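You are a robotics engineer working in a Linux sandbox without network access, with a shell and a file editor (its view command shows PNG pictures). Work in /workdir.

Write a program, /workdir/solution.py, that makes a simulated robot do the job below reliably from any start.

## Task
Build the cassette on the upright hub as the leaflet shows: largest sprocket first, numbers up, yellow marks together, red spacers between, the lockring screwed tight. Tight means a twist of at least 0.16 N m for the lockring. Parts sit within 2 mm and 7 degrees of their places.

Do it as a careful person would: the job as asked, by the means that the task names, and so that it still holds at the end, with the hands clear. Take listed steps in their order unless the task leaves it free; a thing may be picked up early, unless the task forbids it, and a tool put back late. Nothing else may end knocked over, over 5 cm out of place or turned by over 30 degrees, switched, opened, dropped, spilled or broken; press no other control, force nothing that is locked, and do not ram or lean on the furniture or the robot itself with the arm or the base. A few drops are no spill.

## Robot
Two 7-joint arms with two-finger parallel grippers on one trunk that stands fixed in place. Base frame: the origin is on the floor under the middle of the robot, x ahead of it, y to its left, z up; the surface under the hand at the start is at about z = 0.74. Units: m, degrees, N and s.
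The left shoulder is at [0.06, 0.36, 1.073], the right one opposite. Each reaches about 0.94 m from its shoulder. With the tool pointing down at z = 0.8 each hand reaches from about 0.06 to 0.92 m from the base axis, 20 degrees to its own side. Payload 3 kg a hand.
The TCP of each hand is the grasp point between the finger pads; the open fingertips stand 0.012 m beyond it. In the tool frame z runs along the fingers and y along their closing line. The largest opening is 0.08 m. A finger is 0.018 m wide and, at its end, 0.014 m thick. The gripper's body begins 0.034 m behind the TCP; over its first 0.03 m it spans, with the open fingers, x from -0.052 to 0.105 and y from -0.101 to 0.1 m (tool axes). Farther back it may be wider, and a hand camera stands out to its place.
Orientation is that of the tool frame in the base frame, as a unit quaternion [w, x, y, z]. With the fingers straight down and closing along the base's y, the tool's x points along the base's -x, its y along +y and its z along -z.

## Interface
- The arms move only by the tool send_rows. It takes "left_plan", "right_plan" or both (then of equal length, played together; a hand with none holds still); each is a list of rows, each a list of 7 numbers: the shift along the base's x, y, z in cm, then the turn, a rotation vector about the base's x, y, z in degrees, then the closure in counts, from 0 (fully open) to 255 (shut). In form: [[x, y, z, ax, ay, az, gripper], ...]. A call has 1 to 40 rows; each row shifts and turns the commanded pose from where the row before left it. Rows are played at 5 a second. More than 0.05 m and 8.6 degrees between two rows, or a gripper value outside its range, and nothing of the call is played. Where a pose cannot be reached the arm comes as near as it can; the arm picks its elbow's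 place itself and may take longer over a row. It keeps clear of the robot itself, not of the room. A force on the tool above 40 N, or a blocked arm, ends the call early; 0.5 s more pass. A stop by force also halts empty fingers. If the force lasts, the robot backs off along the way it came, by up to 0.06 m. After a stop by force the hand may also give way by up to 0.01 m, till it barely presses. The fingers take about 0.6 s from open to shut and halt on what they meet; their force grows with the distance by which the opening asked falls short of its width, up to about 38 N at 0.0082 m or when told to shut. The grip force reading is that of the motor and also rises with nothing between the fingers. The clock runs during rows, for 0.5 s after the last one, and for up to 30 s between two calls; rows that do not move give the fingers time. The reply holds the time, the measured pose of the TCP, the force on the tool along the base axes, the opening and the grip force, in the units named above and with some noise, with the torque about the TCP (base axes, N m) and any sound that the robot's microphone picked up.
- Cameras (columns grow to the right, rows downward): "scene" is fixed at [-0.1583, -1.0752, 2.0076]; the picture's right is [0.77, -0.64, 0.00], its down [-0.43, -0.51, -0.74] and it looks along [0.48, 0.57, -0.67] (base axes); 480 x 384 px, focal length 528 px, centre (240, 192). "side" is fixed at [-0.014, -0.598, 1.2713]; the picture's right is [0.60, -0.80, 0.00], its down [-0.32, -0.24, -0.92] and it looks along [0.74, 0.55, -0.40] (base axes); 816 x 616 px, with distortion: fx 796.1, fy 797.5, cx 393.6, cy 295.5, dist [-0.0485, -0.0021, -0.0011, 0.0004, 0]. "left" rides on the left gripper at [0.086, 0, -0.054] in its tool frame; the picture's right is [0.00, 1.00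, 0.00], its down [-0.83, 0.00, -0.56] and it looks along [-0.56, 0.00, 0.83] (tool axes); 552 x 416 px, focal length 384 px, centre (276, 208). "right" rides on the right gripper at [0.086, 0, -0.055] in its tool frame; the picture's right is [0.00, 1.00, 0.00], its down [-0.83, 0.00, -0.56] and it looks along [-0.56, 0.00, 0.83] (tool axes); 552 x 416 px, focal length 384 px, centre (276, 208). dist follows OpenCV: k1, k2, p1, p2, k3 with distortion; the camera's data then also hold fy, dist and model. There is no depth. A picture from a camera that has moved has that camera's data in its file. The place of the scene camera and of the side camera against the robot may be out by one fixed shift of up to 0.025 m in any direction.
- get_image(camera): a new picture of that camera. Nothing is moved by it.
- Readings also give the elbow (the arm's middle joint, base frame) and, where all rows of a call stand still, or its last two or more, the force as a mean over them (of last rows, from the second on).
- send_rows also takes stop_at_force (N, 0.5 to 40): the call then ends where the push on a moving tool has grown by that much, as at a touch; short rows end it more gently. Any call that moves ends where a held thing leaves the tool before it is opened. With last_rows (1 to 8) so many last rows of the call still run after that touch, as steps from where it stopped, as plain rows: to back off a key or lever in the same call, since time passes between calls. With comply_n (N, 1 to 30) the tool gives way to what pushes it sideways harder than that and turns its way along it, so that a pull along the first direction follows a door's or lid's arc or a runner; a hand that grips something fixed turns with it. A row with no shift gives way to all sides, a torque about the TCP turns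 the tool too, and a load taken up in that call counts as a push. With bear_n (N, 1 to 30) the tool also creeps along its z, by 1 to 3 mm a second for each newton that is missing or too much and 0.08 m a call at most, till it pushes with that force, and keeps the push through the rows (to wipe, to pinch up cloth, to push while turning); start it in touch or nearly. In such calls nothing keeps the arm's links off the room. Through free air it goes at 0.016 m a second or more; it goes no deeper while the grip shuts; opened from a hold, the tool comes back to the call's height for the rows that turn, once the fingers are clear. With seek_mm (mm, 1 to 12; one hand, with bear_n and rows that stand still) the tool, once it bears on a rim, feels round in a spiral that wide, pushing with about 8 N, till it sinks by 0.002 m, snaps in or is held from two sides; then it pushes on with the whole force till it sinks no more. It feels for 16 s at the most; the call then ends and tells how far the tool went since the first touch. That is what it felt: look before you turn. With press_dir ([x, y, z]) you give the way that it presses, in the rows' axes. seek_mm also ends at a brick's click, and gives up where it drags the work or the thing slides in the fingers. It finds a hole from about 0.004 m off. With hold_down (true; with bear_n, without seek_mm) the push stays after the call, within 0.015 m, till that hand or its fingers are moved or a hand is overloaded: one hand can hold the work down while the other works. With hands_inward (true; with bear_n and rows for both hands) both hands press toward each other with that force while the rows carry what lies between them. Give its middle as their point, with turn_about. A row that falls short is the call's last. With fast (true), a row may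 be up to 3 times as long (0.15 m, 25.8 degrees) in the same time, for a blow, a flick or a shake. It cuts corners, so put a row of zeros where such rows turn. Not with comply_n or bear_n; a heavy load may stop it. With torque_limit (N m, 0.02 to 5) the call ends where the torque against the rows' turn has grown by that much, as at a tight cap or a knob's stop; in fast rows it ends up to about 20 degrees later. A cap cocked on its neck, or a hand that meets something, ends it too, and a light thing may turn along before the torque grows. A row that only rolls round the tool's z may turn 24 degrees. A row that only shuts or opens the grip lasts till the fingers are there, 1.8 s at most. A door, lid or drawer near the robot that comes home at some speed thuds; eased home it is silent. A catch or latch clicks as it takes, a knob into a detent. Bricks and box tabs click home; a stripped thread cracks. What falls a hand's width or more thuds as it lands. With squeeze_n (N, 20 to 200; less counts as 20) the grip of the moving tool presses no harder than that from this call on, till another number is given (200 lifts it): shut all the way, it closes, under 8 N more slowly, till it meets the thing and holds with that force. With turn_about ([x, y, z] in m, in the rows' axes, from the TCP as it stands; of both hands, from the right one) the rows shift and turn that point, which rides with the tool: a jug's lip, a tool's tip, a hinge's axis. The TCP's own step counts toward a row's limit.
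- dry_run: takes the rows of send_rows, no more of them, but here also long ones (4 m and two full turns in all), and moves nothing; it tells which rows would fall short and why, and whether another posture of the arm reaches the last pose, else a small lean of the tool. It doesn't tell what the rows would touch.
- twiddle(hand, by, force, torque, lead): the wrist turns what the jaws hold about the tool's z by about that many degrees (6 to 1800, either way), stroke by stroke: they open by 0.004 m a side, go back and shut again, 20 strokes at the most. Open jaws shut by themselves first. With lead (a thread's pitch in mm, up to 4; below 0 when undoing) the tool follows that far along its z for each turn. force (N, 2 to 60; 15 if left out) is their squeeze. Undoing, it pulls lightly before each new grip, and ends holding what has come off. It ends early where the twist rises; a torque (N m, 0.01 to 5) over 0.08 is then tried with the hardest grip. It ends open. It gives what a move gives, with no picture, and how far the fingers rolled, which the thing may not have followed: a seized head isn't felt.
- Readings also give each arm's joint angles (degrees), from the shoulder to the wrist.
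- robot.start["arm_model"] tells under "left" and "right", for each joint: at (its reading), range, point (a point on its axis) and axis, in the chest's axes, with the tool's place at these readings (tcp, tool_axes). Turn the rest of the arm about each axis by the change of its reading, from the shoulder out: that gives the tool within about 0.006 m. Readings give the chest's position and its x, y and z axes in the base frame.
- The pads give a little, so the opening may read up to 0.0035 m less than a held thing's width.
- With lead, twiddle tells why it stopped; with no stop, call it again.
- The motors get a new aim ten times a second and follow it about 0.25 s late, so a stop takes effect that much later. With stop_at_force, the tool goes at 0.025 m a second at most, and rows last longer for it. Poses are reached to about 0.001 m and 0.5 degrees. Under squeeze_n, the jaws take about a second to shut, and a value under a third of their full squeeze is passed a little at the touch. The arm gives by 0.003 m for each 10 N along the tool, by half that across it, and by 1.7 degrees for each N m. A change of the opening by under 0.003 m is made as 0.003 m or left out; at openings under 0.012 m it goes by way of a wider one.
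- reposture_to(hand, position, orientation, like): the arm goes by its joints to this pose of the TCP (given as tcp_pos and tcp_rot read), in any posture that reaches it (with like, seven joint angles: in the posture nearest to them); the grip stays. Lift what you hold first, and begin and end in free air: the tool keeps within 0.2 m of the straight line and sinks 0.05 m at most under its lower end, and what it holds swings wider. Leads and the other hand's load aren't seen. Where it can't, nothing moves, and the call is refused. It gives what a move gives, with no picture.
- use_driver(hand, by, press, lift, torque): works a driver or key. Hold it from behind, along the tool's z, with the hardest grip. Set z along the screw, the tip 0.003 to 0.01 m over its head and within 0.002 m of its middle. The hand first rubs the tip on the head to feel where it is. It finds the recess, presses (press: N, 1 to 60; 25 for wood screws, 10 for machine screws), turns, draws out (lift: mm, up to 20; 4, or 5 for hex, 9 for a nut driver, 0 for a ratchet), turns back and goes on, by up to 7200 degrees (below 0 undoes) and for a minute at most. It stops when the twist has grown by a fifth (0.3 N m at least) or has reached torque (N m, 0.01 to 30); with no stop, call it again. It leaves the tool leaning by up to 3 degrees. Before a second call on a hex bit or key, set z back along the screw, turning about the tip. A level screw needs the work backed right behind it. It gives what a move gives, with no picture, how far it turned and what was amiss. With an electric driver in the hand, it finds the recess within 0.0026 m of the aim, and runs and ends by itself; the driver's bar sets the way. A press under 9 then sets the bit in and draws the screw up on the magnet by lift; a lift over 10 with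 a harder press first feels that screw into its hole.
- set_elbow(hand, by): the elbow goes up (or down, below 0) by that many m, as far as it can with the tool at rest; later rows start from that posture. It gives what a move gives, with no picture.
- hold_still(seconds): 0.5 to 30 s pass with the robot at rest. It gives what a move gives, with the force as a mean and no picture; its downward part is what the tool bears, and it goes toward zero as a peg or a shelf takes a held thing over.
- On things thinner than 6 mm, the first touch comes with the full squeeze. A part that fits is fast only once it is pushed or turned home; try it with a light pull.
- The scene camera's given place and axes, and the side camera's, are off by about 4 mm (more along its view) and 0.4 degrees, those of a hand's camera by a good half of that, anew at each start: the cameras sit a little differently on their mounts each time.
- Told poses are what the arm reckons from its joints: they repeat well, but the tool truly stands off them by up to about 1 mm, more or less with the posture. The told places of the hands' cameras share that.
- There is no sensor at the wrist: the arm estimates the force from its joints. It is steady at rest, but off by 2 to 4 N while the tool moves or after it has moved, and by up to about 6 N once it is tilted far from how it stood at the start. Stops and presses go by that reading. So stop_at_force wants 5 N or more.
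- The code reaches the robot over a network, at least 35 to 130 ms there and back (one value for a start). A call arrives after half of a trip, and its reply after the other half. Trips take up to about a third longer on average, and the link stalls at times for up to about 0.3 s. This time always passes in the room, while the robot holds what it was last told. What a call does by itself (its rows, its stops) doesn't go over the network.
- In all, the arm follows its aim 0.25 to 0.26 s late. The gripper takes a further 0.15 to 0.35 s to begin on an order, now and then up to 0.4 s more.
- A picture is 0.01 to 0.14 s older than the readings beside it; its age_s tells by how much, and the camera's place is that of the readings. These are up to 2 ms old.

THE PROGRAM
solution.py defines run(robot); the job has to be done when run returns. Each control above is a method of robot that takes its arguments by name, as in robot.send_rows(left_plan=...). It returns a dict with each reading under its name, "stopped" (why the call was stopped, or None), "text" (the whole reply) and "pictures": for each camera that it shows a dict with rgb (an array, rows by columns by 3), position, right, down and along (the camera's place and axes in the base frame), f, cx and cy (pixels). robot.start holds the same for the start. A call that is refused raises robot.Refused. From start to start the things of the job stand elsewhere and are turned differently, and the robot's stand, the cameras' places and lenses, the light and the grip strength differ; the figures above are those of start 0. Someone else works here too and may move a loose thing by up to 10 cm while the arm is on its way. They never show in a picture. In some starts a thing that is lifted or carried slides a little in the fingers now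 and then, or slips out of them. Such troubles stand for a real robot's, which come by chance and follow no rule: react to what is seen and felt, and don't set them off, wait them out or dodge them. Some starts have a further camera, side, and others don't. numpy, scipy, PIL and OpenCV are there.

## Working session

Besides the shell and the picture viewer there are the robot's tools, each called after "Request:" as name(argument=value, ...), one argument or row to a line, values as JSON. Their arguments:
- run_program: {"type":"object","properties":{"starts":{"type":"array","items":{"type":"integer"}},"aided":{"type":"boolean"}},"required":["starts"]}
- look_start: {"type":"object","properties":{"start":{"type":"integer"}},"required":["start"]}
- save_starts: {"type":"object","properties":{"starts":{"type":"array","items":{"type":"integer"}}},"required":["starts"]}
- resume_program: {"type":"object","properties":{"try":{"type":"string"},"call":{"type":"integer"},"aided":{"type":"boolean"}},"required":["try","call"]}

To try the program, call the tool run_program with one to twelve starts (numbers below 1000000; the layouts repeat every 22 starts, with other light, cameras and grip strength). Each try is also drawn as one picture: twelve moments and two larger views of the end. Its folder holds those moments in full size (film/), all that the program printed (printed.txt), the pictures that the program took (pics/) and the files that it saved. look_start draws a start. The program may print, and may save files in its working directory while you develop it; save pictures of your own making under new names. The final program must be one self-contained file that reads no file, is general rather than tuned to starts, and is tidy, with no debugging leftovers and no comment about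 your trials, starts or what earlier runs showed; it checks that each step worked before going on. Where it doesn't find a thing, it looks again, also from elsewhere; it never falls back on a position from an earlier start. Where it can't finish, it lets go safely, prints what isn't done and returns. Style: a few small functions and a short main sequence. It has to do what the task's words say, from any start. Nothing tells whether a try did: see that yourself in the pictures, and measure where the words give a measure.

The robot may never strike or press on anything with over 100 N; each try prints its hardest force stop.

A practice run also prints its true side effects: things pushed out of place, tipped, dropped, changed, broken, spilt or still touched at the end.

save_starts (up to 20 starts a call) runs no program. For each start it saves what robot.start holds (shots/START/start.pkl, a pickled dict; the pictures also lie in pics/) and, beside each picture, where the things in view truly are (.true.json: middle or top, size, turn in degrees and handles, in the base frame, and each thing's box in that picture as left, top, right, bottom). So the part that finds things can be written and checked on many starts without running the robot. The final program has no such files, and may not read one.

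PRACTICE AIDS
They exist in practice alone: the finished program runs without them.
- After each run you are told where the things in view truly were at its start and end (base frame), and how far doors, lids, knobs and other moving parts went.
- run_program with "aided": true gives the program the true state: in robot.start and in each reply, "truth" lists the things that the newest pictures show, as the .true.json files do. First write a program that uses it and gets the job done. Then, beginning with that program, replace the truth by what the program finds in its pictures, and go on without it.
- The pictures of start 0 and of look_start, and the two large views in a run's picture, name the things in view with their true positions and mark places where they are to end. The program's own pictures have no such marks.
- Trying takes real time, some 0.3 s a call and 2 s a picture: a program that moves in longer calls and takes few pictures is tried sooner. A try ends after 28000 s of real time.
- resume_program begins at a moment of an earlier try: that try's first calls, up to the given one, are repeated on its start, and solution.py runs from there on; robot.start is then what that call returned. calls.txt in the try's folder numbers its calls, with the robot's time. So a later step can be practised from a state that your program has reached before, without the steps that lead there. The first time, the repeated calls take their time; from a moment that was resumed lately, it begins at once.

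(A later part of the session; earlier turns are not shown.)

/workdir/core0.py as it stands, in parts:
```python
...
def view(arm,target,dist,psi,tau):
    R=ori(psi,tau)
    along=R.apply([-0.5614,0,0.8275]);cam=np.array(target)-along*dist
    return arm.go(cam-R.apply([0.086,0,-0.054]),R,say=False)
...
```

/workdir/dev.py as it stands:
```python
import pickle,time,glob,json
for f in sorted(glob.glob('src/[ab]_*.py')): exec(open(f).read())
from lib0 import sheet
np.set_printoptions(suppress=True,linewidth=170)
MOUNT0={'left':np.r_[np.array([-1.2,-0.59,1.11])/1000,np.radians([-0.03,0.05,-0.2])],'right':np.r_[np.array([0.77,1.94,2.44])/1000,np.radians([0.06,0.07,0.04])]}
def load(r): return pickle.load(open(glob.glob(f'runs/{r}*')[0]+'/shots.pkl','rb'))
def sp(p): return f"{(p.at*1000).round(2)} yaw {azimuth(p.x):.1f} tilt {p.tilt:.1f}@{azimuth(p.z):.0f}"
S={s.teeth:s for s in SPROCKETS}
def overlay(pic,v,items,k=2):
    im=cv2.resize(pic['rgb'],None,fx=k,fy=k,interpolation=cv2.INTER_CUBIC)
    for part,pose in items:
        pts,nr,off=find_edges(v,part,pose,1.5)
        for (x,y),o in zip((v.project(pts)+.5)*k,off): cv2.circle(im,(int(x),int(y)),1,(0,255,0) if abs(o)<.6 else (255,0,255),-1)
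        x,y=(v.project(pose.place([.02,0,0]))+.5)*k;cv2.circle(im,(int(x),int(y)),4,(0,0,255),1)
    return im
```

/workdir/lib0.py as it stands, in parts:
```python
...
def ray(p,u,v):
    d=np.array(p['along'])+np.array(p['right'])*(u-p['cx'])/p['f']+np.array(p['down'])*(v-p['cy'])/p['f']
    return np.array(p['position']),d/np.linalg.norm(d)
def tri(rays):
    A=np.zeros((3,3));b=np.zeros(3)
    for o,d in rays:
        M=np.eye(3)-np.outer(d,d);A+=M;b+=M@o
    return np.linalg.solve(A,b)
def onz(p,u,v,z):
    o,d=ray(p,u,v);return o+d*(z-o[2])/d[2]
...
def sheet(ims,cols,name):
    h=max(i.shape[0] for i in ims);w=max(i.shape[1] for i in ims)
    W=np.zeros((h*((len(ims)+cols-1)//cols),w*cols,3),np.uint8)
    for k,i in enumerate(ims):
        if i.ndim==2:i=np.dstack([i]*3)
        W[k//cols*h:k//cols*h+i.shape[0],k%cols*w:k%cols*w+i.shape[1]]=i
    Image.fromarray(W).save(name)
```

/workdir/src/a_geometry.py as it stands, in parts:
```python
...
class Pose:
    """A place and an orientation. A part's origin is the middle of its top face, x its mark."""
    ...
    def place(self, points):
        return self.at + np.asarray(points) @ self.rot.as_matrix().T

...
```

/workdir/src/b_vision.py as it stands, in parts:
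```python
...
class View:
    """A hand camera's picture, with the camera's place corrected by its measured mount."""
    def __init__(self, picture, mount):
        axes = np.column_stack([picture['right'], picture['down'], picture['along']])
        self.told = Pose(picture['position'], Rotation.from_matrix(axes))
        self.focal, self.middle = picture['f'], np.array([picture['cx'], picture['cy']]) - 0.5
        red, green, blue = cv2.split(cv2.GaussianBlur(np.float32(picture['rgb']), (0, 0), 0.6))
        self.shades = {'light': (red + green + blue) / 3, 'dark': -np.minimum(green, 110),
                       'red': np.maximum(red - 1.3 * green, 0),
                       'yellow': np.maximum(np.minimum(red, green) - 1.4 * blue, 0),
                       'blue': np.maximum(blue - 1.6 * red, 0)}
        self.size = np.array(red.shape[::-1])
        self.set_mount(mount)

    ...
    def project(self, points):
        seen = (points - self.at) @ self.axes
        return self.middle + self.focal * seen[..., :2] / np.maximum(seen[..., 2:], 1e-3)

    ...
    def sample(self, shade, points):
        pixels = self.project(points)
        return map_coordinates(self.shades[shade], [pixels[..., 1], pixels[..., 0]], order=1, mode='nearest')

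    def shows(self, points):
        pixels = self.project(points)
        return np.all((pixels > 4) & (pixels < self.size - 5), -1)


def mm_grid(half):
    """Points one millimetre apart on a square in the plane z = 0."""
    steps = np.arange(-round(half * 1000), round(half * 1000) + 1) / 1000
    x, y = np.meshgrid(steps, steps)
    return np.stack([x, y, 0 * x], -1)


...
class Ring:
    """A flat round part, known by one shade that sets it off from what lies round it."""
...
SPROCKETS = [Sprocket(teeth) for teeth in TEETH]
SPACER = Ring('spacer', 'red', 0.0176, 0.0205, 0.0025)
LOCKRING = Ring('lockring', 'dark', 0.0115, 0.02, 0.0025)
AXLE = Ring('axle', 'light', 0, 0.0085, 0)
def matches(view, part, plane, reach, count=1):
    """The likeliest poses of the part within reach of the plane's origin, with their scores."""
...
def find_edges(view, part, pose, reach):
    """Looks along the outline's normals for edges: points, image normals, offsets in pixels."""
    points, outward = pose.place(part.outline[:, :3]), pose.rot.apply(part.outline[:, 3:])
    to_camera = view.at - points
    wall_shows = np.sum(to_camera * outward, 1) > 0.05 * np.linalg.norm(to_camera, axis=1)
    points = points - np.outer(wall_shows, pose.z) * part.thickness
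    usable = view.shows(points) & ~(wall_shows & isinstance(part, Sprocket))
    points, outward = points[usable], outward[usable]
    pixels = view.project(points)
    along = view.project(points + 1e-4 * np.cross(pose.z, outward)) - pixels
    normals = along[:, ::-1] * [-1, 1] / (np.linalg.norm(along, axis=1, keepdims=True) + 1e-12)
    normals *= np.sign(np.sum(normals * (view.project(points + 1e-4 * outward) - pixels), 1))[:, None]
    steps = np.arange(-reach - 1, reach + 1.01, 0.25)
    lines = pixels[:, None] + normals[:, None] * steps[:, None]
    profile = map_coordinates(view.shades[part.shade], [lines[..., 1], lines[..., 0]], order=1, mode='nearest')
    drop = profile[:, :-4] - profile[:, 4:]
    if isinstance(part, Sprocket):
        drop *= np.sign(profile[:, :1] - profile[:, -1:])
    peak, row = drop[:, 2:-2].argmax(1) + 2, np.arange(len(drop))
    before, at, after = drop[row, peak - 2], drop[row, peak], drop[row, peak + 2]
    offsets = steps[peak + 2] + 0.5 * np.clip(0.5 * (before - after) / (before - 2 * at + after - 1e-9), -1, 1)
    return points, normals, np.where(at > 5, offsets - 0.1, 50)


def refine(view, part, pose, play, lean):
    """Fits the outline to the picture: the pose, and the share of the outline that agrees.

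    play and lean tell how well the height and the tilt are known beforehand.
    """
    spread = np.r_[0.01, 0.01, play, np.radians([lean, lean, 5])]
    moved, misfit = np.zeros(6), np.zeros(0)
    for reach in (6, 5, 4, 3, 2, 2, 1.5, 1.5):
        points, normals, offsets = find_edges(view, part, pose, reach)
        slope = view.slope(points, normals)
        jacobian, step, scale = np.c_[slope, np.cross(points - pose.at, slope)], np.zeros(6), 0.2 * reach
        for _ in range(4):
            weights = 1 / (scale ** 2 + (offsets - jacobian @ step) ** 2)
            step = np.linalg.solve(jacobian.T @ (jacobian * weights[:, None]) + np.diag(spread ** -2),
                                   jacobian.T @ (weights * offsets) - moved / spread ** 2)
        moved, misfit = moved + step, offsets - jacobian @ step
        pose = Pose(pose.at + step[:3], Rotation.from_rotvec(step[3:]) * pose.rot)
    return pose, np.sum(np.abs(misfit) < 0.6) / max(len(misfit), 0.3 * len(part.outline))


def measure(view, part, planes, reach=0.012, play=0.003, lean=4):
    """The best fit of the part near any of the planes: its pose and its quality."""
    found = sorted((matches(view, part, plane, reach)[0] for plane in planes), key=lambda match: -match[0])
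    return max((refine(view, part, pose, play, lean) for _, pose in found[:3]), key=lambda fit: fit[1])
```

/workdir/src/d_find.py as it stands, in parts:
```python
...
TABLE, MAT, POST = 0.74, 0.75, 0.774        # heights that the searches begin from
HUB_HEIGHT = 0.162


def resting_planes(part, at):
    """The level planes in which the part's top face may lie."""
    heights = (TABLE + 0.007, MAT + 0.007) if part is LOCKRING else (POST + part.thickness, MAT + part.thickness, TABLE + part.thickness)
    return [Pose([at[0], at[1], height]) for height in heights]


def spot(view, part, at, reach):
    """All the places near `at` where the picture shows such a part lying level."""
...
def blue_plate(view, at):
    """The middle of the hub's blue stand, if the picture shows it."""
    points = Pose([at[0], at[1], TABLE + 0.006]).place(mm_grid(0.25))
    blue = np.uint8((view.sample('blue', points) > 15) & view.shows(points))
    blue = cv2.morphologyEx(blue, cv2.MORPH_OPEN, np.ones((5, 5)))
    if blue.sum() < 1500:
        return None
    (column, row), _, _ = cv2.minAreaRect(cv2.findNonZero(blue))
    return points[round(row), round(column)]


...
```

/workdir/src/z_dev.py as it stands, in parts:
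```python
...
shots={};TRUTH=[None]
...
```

View /workdir/v/a.png

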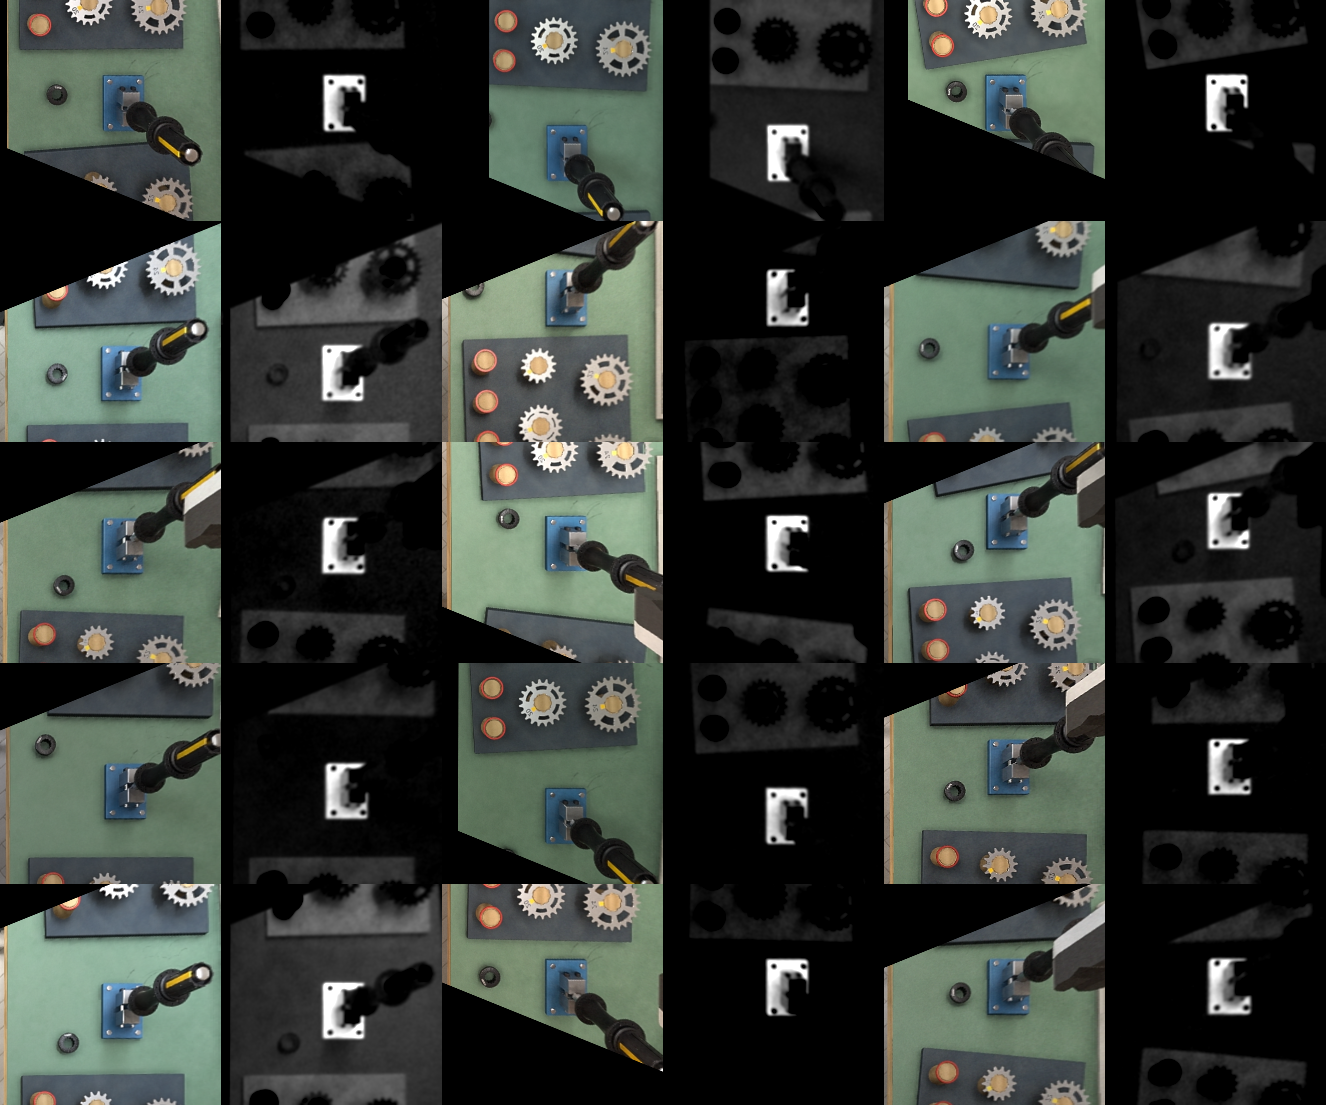

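```bash
cd /workdir && python - <<'E'
import re
p='src/b_vision.py';s=open(p).read()
s=s.replace("""        self.shades = {'light': (red + green + blue) / 3, 'dark': -np.minimum(green, 110),
                       'red': np.maximum(red - 1.3 * green, 0),
                       'yellow': np.maximum(np.minimum(red, green) - 1.4 * blue, 0),
                       'blue': np.maximum(blue - 1.6 * red, 0)}""","""        light = (red + green + blue) / 3
        self.shades = {'light': light, 'red': np.maximum(red - 1.3 * green, 0), 'blue': blue - red,
                       'yellow': np.maximum(np.minimum(red, green) - 1.4 * blue, 0),
                       'not green': 200 * (red + blue - 2 * green) / (light + 10)}""")
s=s.replace("LOCKRING = Ring('lockring', 'dark', 0.0115, 0.02, 0.0025)","LOCKRING = Ring('lockring', 'not green', 0.0115, 0.02, 0.0025)")
open(p,'w').write(s)
E
cat > t5.py <<'E'
from dev import *
from lib0 import onz,rect
ims=[]
for r,(u,v_),(bu,bv) in(('015_start0',(370,240),(330,65)),('015_start1',(319,273),(250,60)),('015_start2',(380,207),(340,58))):
    s=load(r);p=s[1];c=onz(p,u,v_,.747);print(c)
    v=View(p,np.zeros(6))
    for sc,g in matches(v,LOCKRING,Pose(c),.2,3):
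        q,ql=refine(v,LOCKRING,g,.003,1)
        print(round(sc,1),sp(g),sp(q),ql)
    ims+=[np.uint8(np.clip(v.sample('not green',Pose(c).place(mm_grid(.2)*.15))*1.5+180,0,255))]
sheet(ims,3,'v/a.png')
E
python t5.py; grep -n -i lock e6.py; python - <<'E'
import pickle
for r in('002','003','004','005','006','007','008','009','010','011'):
    s=pickle.load(open(f'/workdir/runs/{r}_start0/shots.pkl','rb'));print(r,list(s))
E
```

```text
[ 0.63481418 -0.03476596  0.747     ]
56.7 [632.81 -35.77 747.  ] yaw 0.0 tilt 0.0@0 [627.55 -38.25 737.24] yaw 0.0 tilt 0.9@-156 0.8083333333333333
37.9 [ 576.81 -192.77  747.  ] yaw 0.0 tilt 0.0@0 [ 587.47 -183.9   768.54] yaw -0.7 tilt 4.2@49 0.19166666666666668
37.8 [591.81 146.23 747.  ] yaw 0.0 tilt 0.0@0 [592.48 146.1  747.91] yaw -0.0 tilt 1.1@-34 0.13333333333333333
[0.59405492 0.01475219 0.747     ]
52.7 [593.05  13.75 747.  ] yaw 0.0 tilt 0.0@0 [587.34  12.2  738.43] yaw -0.0 tilt 1.6@149 0.625
36.6 [ 617.05 -131.25  747.  ] yaw 0.0 tilt 0.0@0 [ 617.25 -132.24  747.89] yaw -0.0 tilt 0.4@-116 0.125
23.1 [ 645.05 -178.25  747.  ] yaw 0.0 tilt 0.0@0 [ 645.89 -180.27  747.82] yaw 0.0 tilt 0.3@-135 0.18333333333333332
[ 0.669999   -0.04126272  0.747     ]
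56.9 [669.   -41.26 747.  ] yaw 0.0 tilt 0.0@0 [665.03 -43.52 738.29] yaw -0.0 tilt 0.8@-139 0.9
41.3 [633.   102.74 747.  ] yaw 0.0 tilt 0.0@0 [634.04 102.73 746.4 ] yaw -0.0 tilt 0.9@-23 0.1
38.9 [ 614.   -167.26  747.  ] yaw 0.0 tilt 0.0@0 [ 616.44 -167.91  749.11] yaw -0.0 tilt 0.8@-50 0.13333333333333333
21:            arm.send([[0,0,0,0,0,0,255]]*5,bear_n=8,seek_mm=3);print(arm.last['text'].split('turn about')[1][:300].replace('\n',' '),arm.last['clock']);arm.cmd=arm.pose();hover(f'i{k}c')
002 ['s28', 's22', 's14', 's18', 's12', 'ssp', 's26', 's24', 's20', 's16', 'hub0', 'hub1', 'hub2', 'hub3', 'hub4', 'lock0', 'leaf', 'side']
003 ['s28', 's22', 's14', 's18', 's12', 'ssp', 'spside', 's26', 's24', 's20', 's16', 'hub0', 'hub1', 'hub2', 'hub3', 'hub4', 'hubside', 'lock0', 'lock1', 'f0', 'f1', 'f2', 'f3', 'f4', 'f5', 'f6']
004 ['20a', '20b', '20c', '20d', '20e', '24a', '24b', '24c', '24d', '24e', '26a', '26b', '26c', '26d', '26e', '22a', '22b', '22c', '22d', '22e', '28a', '28b', '28c', '28d', '28e']
005 ['left0', 'left1', 'left2', 'left3', 'left4', 'left5', 'left6', 'left7', 'left8', 'left9', 'lefthub0', 'lefthub1', 'lefthub2', 'lefthub3', 'right0', 'right1', 'right2', 'right3', 'right4', 'right5', 'right6', 'right7', 'right8', 'right9', 'righthub0', 'righthub1', 'righthub2', 'righthub3']
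006 ['28loc', '28a', '28b', '24loc', '24a', '24b', '24c', '24d', '24e', '26loc', '26a', '26b']
007 ['28loc', '28a', '28b', '28c', '28d', '28e', '28f', '28g', '26loc', '26a', '26b', '26c', '26d', '26e', '26f', '26g']
008 ['28loc', '28a', '28l0', '28l1', '28l2', '28l3', '28l4', '28lean', '28pa', '28pb', '28pc', '28pd', '28pe', '28pg', '20loc', '20a', '20l0', '20l1', '20l2', '20l3', '20l4', '20lean', '20pa', '20pb', '20pc', '20pd', '20pe', '20pg']
009 ['16loc', 'held', 'h0', 'h1', 'i0a', 'i0b', 'i0c', 'i1a', 'i1b', 'i1c', 'i2a', 'i2b', 'i2c', 'i3a', 'i3b', 'i3c']
010 ['16loc', '0.008a', '0.008b', '0.008c', '0.008d', '0.008e', '0.006a', '0.006b', '0.006c', '0.006d', '0.006e', '0.005a', '0.005b', '0.005c', '0.005d', '0.005e', '0.004a', '0.004b', '0.004c', '0.004d', '0.004e', '0.0035a', '0.0035b', '0.0035c', '0.0035d', '0.0035e', '0.003a', '0.003b', '0.003c']
011 ['16loc', 'held', 'h0', 'h1', 'i0a', 'i0b', 'i0c', 'i1a', 'i1b', 'i2a', 'i2b', 'i2c', 'i3a', 'i3b', 'i3c']
```

View /workdir/v/a.png

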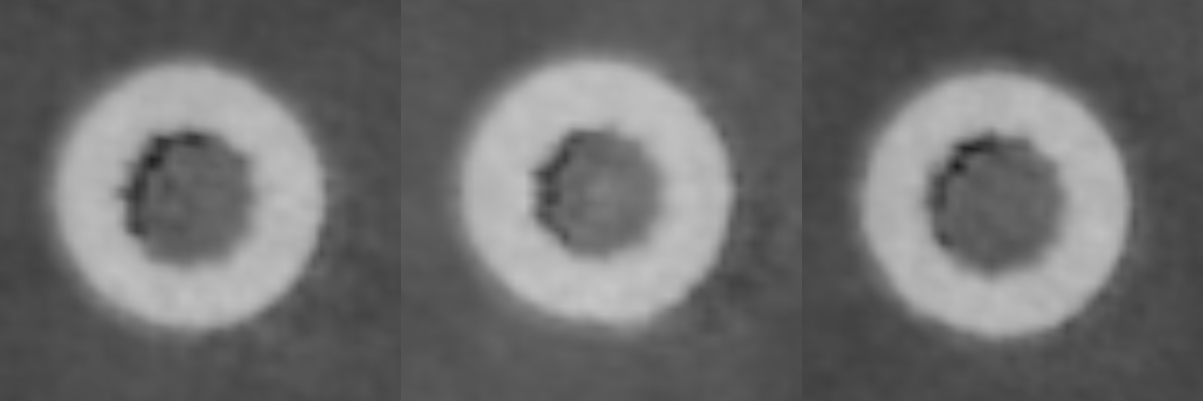

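```bash
cd /workdir && cat > t5.py <<'E'
from dev import *
from lib0 import onz,rect
ims=[]
for r,k in(('002','lock0'),('003','lock0'),('003','lock1'),('003','hubside')):
    p=load(r)[k];v=View(p,MOUNT0['right' if p['position'][1]<0 else 'left'])
    c=np.array([.633,-.034,.746]) if 'lock' in k else np.array([.768,-.015,.89])
    x,y=v.project(c).astype(int);print(p['position'],p['along'],x,y)
    h=80
    ims.append(cv2.resize(cv2.convertScaleAbs(p['rgb'][max(0,y-h):y+h,max(0,x-h):x+h],alpha=1.5),None,fx=4,fy=4,interpolation=cv2.INTER_CUBIC))
sheet(ims,2,'v/a.png')
E
python t5.py
```

```text
Traceback (most recent call last):
  File "/workdir/t5.py", line 5, in <module>
    p=load(r)[k];v=View(p,MOUNT0['right' if p['position'][1]<0 else 'left'])
                                            ~^^^^^^^^^^^^
KeyError: 'position'
```

View /workdir/v/a.png

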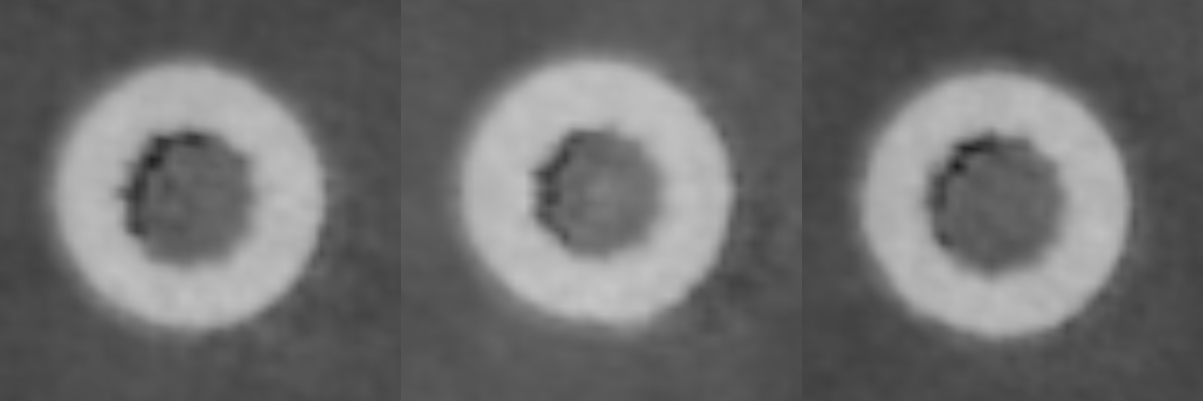

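```bash
cd /workdir && sed -i "s/(('002','lock0'),/(/" t5.py && sed -i "s/p=load(r)\[k\];/p=load(r)[k];p=p if 'position' in p else (p.get('pic') or print(list(p)));/" t5.py && python t5.py
```

```text
['stopped', 'text', 'taken', 'pictures']Traceback (most recent call last):
  File "/workdir/t5.py", line 5, in <module>
    p=load(r)[k];p=p if 'position' in p else (p.get('pic') or print(list(p)));v=View(p,MOUNT0['right' if p['position'][1]<0 else 'left'])
                                                                                                         ~^^^^^^^^^^^^
TypeError: 'NoneType' object is not subscriptable
```

View /workdir/v/a.png

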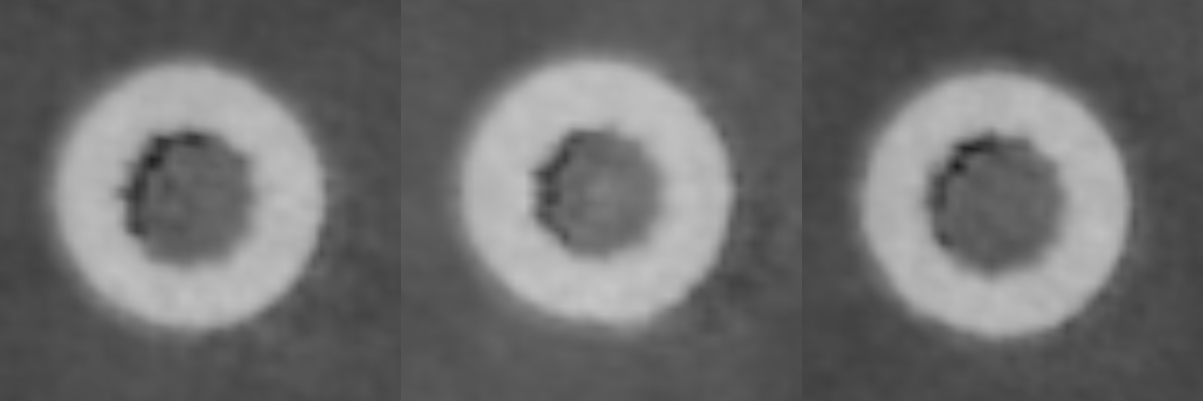

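```bash
cd /workdir && sed -i "s/(p.get('pic') or print(list(p)))/list(p['pictures'].values())[0]/" t5.py && python t5.py && echo ok
```

```text
Traceback (most recent call last):
  File "/workdir/t5.py", line 5, in <module>
    p=load(r)[k];p=p if 'position' in p else list(p['pictures'].values())[0];v=View(p,MOUNT0['right' if p['position'][1]<0 else 'left'])
                                                                                                        ~^^^^^^^^^^^^
IndexError: only integers, slices (`:`), ellipsis (`...`), numpy.newaxis (`None`) and integer or boolean arrays are valid indices
```

```bash
cd /workdir && python - <<'E'
import pickle
s=pickle.load(open('runs/003_start0/shots.pkl','rb'))
p=s['lock0'];print(type(p),list(p));print({k:type(v) for k,v in p['pictures'].items()}); print(p['text'][:300])
E
```

```text
<class 'dict'> ['stopped', 'text', 'taken', 'pictures']
{'position': <class 'numpy.ndarray'>, 'right': <class 'numpy.ndarray'>, 'down': <class 'numpy.ndarray'>, 'along': <class 'numpy.ndarray'>, 'f': <class 'float'>, 'cx': <class 'float'>, 'cy': <class 'float'>, 'age_s': <class 'float'>, 'rgb': <class 'numpy.ndarray'>}
taken
```

```bash
cd /workdir && sed -i "s/list(p\['pictures'\].values())\[0\]/p['pictures']/" t5.py && python t5.py && echo ok
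```

```text
[ 0.5844 -0.0322  0.854 ] [ 0.4104 -0.0014 -0.9118] 267 201
[ 0.5427 -0.0314  0.8256] [ 0.7541 -0.0023 -0.6568] 264 199
[ 0.6205 -0.0137  0.8932] [ 0.9814  0.0009 -0.1918] 269 270
ok
```

View /workdir/v/a.png

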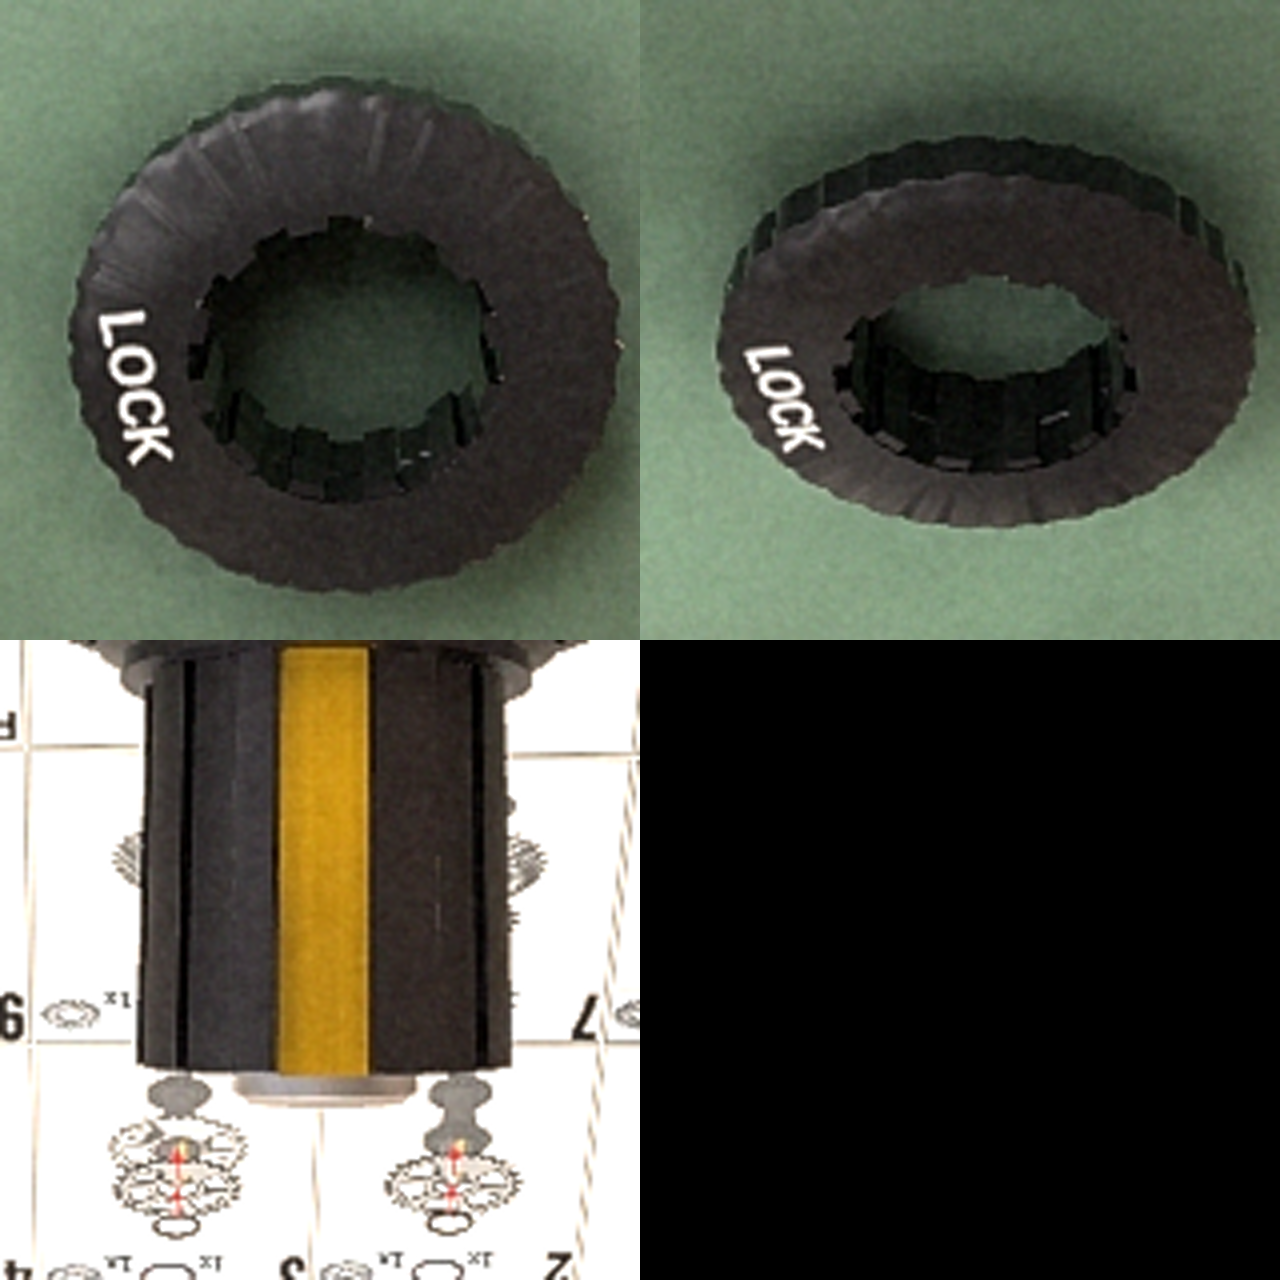

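```bash
cd /workdir && cat > t5.py <<'E'
from dev import *
from lib0 import tri,ray,onz
s=load('003');a,b=s['lock0']['pictures'],s['lock1']['pictures']
def px(x,y,c): return (c[0]-80+x/4,c[1]-80+y/4)
A=(267,201);B=(264,199)
for n,(p,q) in dict(K=((173,461),(825-640,448)),L=((100,315),(745-640,350)),left=((70,340),(717-640,350)),right=((621,340),(1257-640,350))).items():
    print(n,tri([ray(a,*px(*p,A)),ray(b,*px(*q,B))])*1000)
for z in(.746,.747,.748,.749,.75): print(z,[onz(p,*px(*q,C),z)[0]*1000 for p,q,C in((a,(345,92),A),(b,(345,177),B),(a,(345,591),A),(b,(345,526),B))], 'wall bottom',onz(b,*px(345,137,B),z-.004)[0]*1000)
print(onz(a,*px(345,440,A),.74)[0]*1000,onz(b,*px(345,378,B),.74)[0]*1000)
E
python t5.py
```

```text
K [640.80738129 -46.45312925 749.83475531]
L [628.51025799 -51.19175829 750.08332976]
left [631.82179801 -54.13803699 747.14884716]
right [631.54205251 -12.4411333  747.79967968]
0.746 [np.float64(612.8884335354253), np.float64(615.1224506514577), np.float64(655.1161112181636), np.float64(657.4426849401071)] wall bottom 614.9395049476769
0.747 [np.float64(612.6246517434306), np.float64(614.2126208694042), np.float64(654.461332410588), np.float64(656.0011939232716)] wall bottom 614.0753960368195
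0.748 [np.float64(612.3608699514359), np.float64(613.3027910873508), np.float64(653.8065536030124), np.float64(654.5597029064361)] wall bottom 613.2112871259621
0.749 [np.float64(612.0970881594413), np.float64(612.3929613052973), np.float64(653.1517747954368), np.float64(653.1182118896005)] wall bottom 612.3471782151048
0.75 [np.float64(611.8333063674465), np.float64(611.4831315232437), np.float64(652.4969959878613), np.float64(651.676720872765)] wall bottom 611.4830693042475
644.1437523892102 643.8466498154737
```

```bash
cd /workdir && python - <<'E'
p='src/b_vision.py';s=open(p).read()
s=s.replace("LOCKRING = Ring('lockring', 'not green', 0.0115, 0.02, 0.0025)","LOCKRING = Ring('lockring', 'not green', 0, 0.0204, 0.004)")
open(p,'w').write(s)
p='src/d_find.py';s=open(p).read()
s=s.replace("HUB_HEIGHT = 0.162\n","HUB_HEIGHT = 0.162\nAXLE_RISE = 0.003                           # the axle's end stands this far over the splines\nCOLLAR = 0.005                              # length of the lockring's thread\n")
s=s.replace("""    heights = (TABLE + 0.007, MAT + 0.007) if part is LOCKRING else (POST + part.thickness, MAT + part.thickness, TABLE + part.thickness)
    return [Pose([at[0], at[1], height]) for height in heights]""","""    floors = (TABLE + COLLAR,) if part is LOCKRING else (POST, MAT)
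    return [Pose([at[0], at[1], floor + part.thickness]) for floor in floors]""")
s=s.replace("""    blue = np.uint8((view.sample('blue', points) > 15) & view.shows(points))
    blue = cv2.morphologyEx(blue, cv2.MORPH_OPEN, np.ones((5, 5)))
    if blue.sum() < 1500:
        return None
    (column, row), _, _ = cv2.minAreaRect(cv2.findNonZero(blue))
    return points[round(row), round(column)]""","""    blue = view.sample('blue', points) * view.shows(points)
    mask = cv2.morphologyEx(np.uint8(blue > 0.65 * np.percentile(blue, 99.7)), cv2.MORPH_OPEN, np.ones((5, 5)))
    if not mask.any():
        return None
    (column, row), sides, _ = cv2.minAreaRect(cv2.findNonZero(mask))
    return points[round(row), round(column)] if np.allclose(sorted(sides), (80, 110), atol=15) else None""")
open(p,'w').write(s)
E
cat > t5.py <<'E'
from dev import *
exec(open('src/d_find.py').read())
for r in('015_start0','015_start1','015_start2'):
    s=load(r)
    for k in(0,1):
        v=View(s[k],np.zeros(6));at=np.array([.7,.06,0]);t=time.time()
        print(r,k,blue_plate(v,at),[sp(p) for p in spot(v,LOCKRING,at,.27)],time.time()-t)
for k in range(20):
    s=pickle.load(open(f'shots/{k}/start.pkl','rb'))
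    print(k,[(blue_plate(v,np.array([.7,0,0])),[(p.at*1000).round() for p in spot(v,LOCKRING,np.array([.7,0,0]),.2)]) for v in (View(s['pictures'][h],np.zeros(6)) for h in('left','right'))])
E
python t5.py
```

```text
015_start0 0 None [] 0.25251054763793945
015_start0 1 [ 0.768 -0.018  0.746] ['[622.84 -40.91 728.57] yaw -0.0 tilt 2.0@-146'] 0.21097660064697266
015_start1 0 None ['[580.65  -1.97 733.56] yaw -0.1 tilt 3.6@-126'] 0.21166276931762695
015_start1 1 [0.766 0.082 0.746] ['[580.34  10.73 727.95] yaw 0.0 tilt 2.2@138'] 0.165571928024292
015_start2 0 None [] 0.14925551414489746
015_start2 1 [ 0.77  -0.016  0.746] ['[661.19 -46.36 729.55] yaw -0.0 tilt 2.1@-134'] 0.1438150405883789
0 [(array([ 0.767, -0.014,  0.746]), [array([640., -44., 721.])]), (array([ 0.766, -0.014,  0.746]), [array([644., -17., 713.])])]
1 [(array([0.768, 0.083, 0.746]), []), (array([0.768, 0.086, 0.746]), [])]
2 [(None, []), (array([ 0.762, -0.016,  0.746]), [array([673., -22., 722.])])]
3 [(array([0.762, 0.083, 0.746]), [array([648.,  70., 711.])]), (array([0.769, 0.085, 0.746]), [array([641., 107., 721.])])]
4 [(array([ 0.768, -0.068,  0.746]), [array([582., -92., 748.])]), (array([ 0.766, -0.065,  0.746]), [array([588., -74., 722.])])]
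5 [(array([0.768, 0.04 , 0.746]), [array([631.,  14., 704.])]), (array([0.76 , 0.028, 0.746]), [array([611.,  43., 726.])])]
6 [(array([ 0.763, -0.014,  0.746]), [array([666.,  52., 715.])]), (array([ 0.764, -0.026,  0.746]), [])]
7 [(array([ 0.77 , -0.02 ,  0.746]), [array([664., -93., 716.])]), (array([ 0.768, -0.018,  0.746]), [array([676., -56., 707.])])]
8 [(array([ 0.766, -0.063,  0.746]), [array([702., -22., 711.])]), (array([ 0.768, -0.064,  0.746]), [])]
9 [(array([0.77 , 0.035, 0.746]), []), (array([0.77 , 0.036, 0.746]), [array([623., -35., 708.])])]
10 [(array([0.772, 0.086, 0.746]), [array([670., 160., 716.])]), (array([0.766, 0.084, 0.746]), [])]
11 [(array([ 0.768, -0.014,  0.746]), [array([679.,  25., 717.])]), (array([ 0.77 , -0.018,  0.746]), [array([670.,  50., 716.])])]
12 [(array([0.764, 0.033, 0.746]), [array([674.,  89., 709.])]), (array([0.768, 0.03 , 0.746]), [])]
13 [(array([ 0.769, -0.008,  0.746]), []), (array([ 0.767, -0.015,  0.746]), [array([625., -18., 722.])])]
14 [(array([ 0.768, -0.016,  0.746]), [array([697., -25., 713.])]), (array([ 0.767, -0.014,  0.746]), [array([696.,  29., 703.])])]
15 [(array([0.767, 0.031, 0.746]), []), (array([0.77 , 0.033, 0.746]), [array([655., -32., 713.])])]
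16 [(array([ 0.766, -0.015,  0.746]), [array([644., -36., 714.])]), (array([ 0.768, -0.015,  0.746]), [array([644.,   0., 705.])])]
17 [(array([ 0.775, -0.018,  0.746]), [array([641., -58., 720.])]), (array([ 0.768, -0.016,  0.746]), [array([639., -17., 706.])])]
18 [(array([ 0.766, -0.01 ,  0.746]), [array([659.,  16., 711.])]), (array([ 0.77 , -0.017,  0.746]), [array([665.,  58., 707.])])]
19 [(array([ 0.771, -0.019,  0.746]), [array([600., -18., 722.])]), (array([ 0.766, -0.014,  0.746]), [array([615.,  24., 697.])])]
```

```bash
cd /workdir && cat > t5.py <<'E'
from dev import *
exec(open('src/d_find.py').read())
for t,R in((0,.0204),(0,.0202),(.002,.0202)):
  L=Ring('l','not green',0,R,t);print(t,R)
  for r in('015_start0','015_start1','015_start2'):
    s=load(r);v=View(s[1],np.zeros(6))
    p,q=measure(v,L,[Pose([.65,0,.749])],.1,.01,1);print(' ',sp(p),round(q,2))
  for k in('lock0','lock1'):
    v=View(load('003')[k]['pictures'],MOUNT0['right'])
    p,q=measure(v,L,[Pose([.63,-.03,.749])],.02,.01,1);print(' ',sp(p),round(q,2))
for k in range(20):
    t=json.load(open(glob.glob(f'shots/{k}/pics/*scene*.true.json')[0]));t=t if isinstance(t,list) else t.get('things',t)
    print(k,sorted(set(round((x.get('centre') or x.get('top'))[2],4) for x in t)),end='; ')
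E
python t5.py
```

```text
0 0.0204
  [625.8  -39.28 732.41] yaw -0.0 tilt 2.0@32 1.0
  [584.96  11.65 733.36] yaw -0.0 tilt 2.5@37 0.97
  [664.01 -44.28 734.5 ] yaw 0.0 tilt 1.4@17 1.0
  [635.4  -32.27 747.05] yaw -0.1 tilt 1.9@-137 0.7
  [636.45 -32.41 747.83] yaw 0.0 tilt 0.5@150 0.67
0 0.0202
  [627.5  -38.36 735.74] yaw -0.0 tilt 2.1@32 1.0
  [587.12  12.12 736.82] yaw -0.0 tilt 2.5@36 0.97
  [665.4  -43.28 737.91] yaw -0.0 tilt 1.4@18 1.0
  [634.92 -32.26 748.1 ] yaw -0.0 tilt 1.9@-136 0.72
  [635.59 -32.41 748.56] yaw 0.0 tilt 0.5@155 0.67
0.002 0.0202
  [625.87 -39.21 733.54] yaw -0.0 tilt 0.5@32 1.0
  [585.17  11.72 734.63] yaw -0.0 tilt 1.1@70 0.98
  [663.89 -44.38 735.09] yaw 0.0 tilt 0.4@-37 0.98
  [635.16 -32.26 748.15] yaw 0.1 tilt 1.1@-74 0.65
  [636.7  -32.45 748.5 ] yaw 0.0 tilt 1.8@0 0.68
0 [0.775]; 1 [0.775]; 2 [0.775]; 3 [0.775]; 4 [0.775]; 5 [0.775]; 6 [0.775]; 7 [0.775]; 8 [0.775]; 9 [0.775]; 10 [0.775]; 11 [0.775]; 12 [0.775]; 13 [0.775]; 14 [0.775]; 15 [0.775]; 16 [0.775]; 17 [0.775]; 18 [0.775]; 19 [0.775]; 
```

```bash
cd /workdir && python - <<'E'
p='src/b_vision.py';s=open(p).read()
s=s.replace("np.where(at > 5, offsets - 0.1, 50)","np.where(at > 5, offsets, 50)")
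old=s[s.index('def refine'):s.index('def measure')]
new='''def refine(view, part, pose, play, lean):
    """Fits the outline to the picture: the pose, and the share of the outline that agrees.

    play and lean tell how well the height and the tilt are known beforehand. The seventh unknown
    is the amount by which blur swells the part's image.
    """
    spread = np.r_[0.01, 0.01, play, np.radians([lean, lean, 5]), 0.3]
    moved, misfit = np.zeros(7), np.zeros(0)
    for reach in (6, 5, 4, 3, 2, 2, 1.5, 1.5):
        points, normals, offsets = find_edges(view, part, pose, reach)
        offsets, slope = offsets - moved[6], view.slope(points, normals)
        jacobian, step = np.c_[slope, np.cross(points - pose.at, slope), np.ones(len(points))], np.zeros(7)
        for _ in range(4):
            weights = 1 / ((0.2 * reach) ** 2 + (offsets - jacobian @ step) ** 2)
            step = np.linalg.solve(jacobian.T @ (jacobian * weights[:, None]) + np.diag(spread ** -2),
                                   jacobian.T @ (weights * offsets) - moved / spread ** 2)
        moved, misfit = moved + step, offsets - jacobian @ step
        pose = Pose(pose.at + step[:3], Rotation.from_rotvec(step[3:6]) * pose.rot)
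    if DBG: print('     swell', round(moved[6], 2))
    return pose, np.sum(np.abs(misfit) < 0.6) / max(len(misfit), 0.3 * len(part.outline))


'''
s=s.replace(old,new);open(p,'w').write(s)
E
cat > t5.py <<'E'
from dev import *
exec(open('src/d_find.py').read())
DBG=1
L=Ring('l','not green',0,.0203,.002)
for r in('015_start0','015_start1','015_start2'):
    s=load(r);v=View(s[1],np.zeros(6))
    p,q=measure(v,L,[Pose([.65,0,.749])],.1,.001,1);print(' ',sp(p),round(q,2))
for k in('lock0','lock1'):
    v=View(load('003')[k]['pictures'],MOUNT0['right'])
    p,q=measure(v,L,[Pose([.63,-.03,.749])],.02,.001,1);print(' ',sp(p),round(q,2))
v=View(load('003')['ssp']['pictures'],MOUNT0['left']);DBG=0
print([sp(p) for p in spot(v,SPACER,np.array([.62,.25,0]),.15)])
for r in('015_start0','015_start1','015_start2'):
    s=load(r);v=View(s[0],np.zeros(6))
    for part in SPROCKETS+[SPACER]:
        for p in spot(v,part,np.array([.74,.3,0]),.27): print(part.name,sp(p))
E
python t5.py
```

```text
Traceback (most recent call last):
  File "/workdir/t5.py", line 7, in <module>
    p,q=measure(v,L,[Pose([.65,0,.749])],.1,.001,1);print(' ',sp(p),round(q,2))
        ~~~~~~~^^^^^^^^^^^^^^^^^^^^^^^^^^^^^^^^^^^^
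  File "<string>", line 196, in measure
  File "<string>", line 196, in <genexpr>
  File "<string>", line 189, in refine
NameError: name 'DBG' is not defined
```

```bash
cd /workdir && sed -i 's/^DBG=1/import builtins;builtins.DBG=1/; s/;DBG=0/;builtins.DBG=0/' t5.py && python t5.py; sed -i '/if DBG/d' src/b_vision.py
```

```text
     swell -0.82
  [633.46 -35.1  748.42] yaw -0.0 tilt 0.7@20 1.0
     swell -0.72
  [593.82  13.61 748.51] yaw 0.0 tilt 1.1@57 0.98
     swell -0.75
  [669.31 -40.44 748.46] yaw 0.0 tilt 0.6@-31 0.98
     swell -0.13
  [635.23 -32.26 748.06] yaw 0.1 tilt 1.3@-77 0.65
     swell -0.13
  [636.78 -32.43 748.44] yaw -0.0 tilt 1.7@3 0.7
['[613.26 207.45 777.12] yaw -0.0 tilt 0.6@73', '[618.73 282.17 777.99] yaw -0.0 tilt 1.1@42', '[624.39 356.34 778.1 ] yaw -0.0 tilt 0.4@24']
sprocket 28 [845.42 315.98 777.64] yaw -163.2 tilt 0.2@145
sprocket 22 [832.75 156.88 778.15] yaw -163.0 tilt 0.3@165
sprocket 18 [715.1  248.42 778.37] yaw 160.5 tilt 0.4@101
sprocket 16 [714.97 243.22 784.02] yaw 158.4 tilt 12.3@-90
sprocket 14 [705.83 136.8  777.73] yaw 144.2 tilt 0.2@-24
sprocket 12 [724.2  353.39 779.47] yaw 176.6 tilt 0.6@139
spacer [619.88 281.44 779.14] yaw 0.0 tilt 0.3@162
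spacer [625.77 356.04 778.84] yaw 0.0 tilt 0.2@112
spacer [615.71 207.53 781.54] yaw 0.0 tilt 1.3@154
sprocket 28 [872.29 457.39 777.49] yaw -160.4 tilt 0.1@2
sprocket 22 [867.38 297.7  777.57] yaw -160.2 tilt 0.3@70
sprocket 18 [745.73 382.99 779.31] yaw 163.2 tilt 0.3@112
sprocket 14 [742.19 271.78 779.15] yaw 147.1 tilt 0.4@69
sprocket 12 [749.34 487.78 780.2 ] yaw 179.3 tilt 0.3@82
spacer [643.7  262.13 779.48] yaw -0.0 tilt 0.6@45
spacer [646.85 336.9  780.5 ] yaw -0.0 tilt 0.2@50
spacer [648.53 411.78 779.56] yaw -0.0 tilt 0.5@-19
spacer [650.53 486.74 779.21] yaw -0.0 tilt 0.5@-99
sprocket 28 [863.76 319.51 778.74] yaw -155.4 tilt 0.1@-52
sprocket 22 [872.6  160.24 778.53] yaw -155.2 tilt 0.2@-122
sprocket 18 [743.78 235.01 779.29] yaw 168.2 tilt 0.1@135
sprocket 14 [749.99 123.64 779.06] yaw 152.0 tilt 0.4@-83
sprocket 12 [737.96 340.37 779.69] yaw -175.8 tilt 0.6@-147
spacer [646.03 255.12 782.  ] yaw -0.0 tilt 0.6@-165
spacer [641.21 329.54 781.2 ] yaw 0.0 tilt 0.3@-65
spacer [652.1  104.54 778.33] yaw 0.0 tilt 0.6@123
spacer [649.25 180.41 780.87] yaw 0.0 tilt 0.3@107
```

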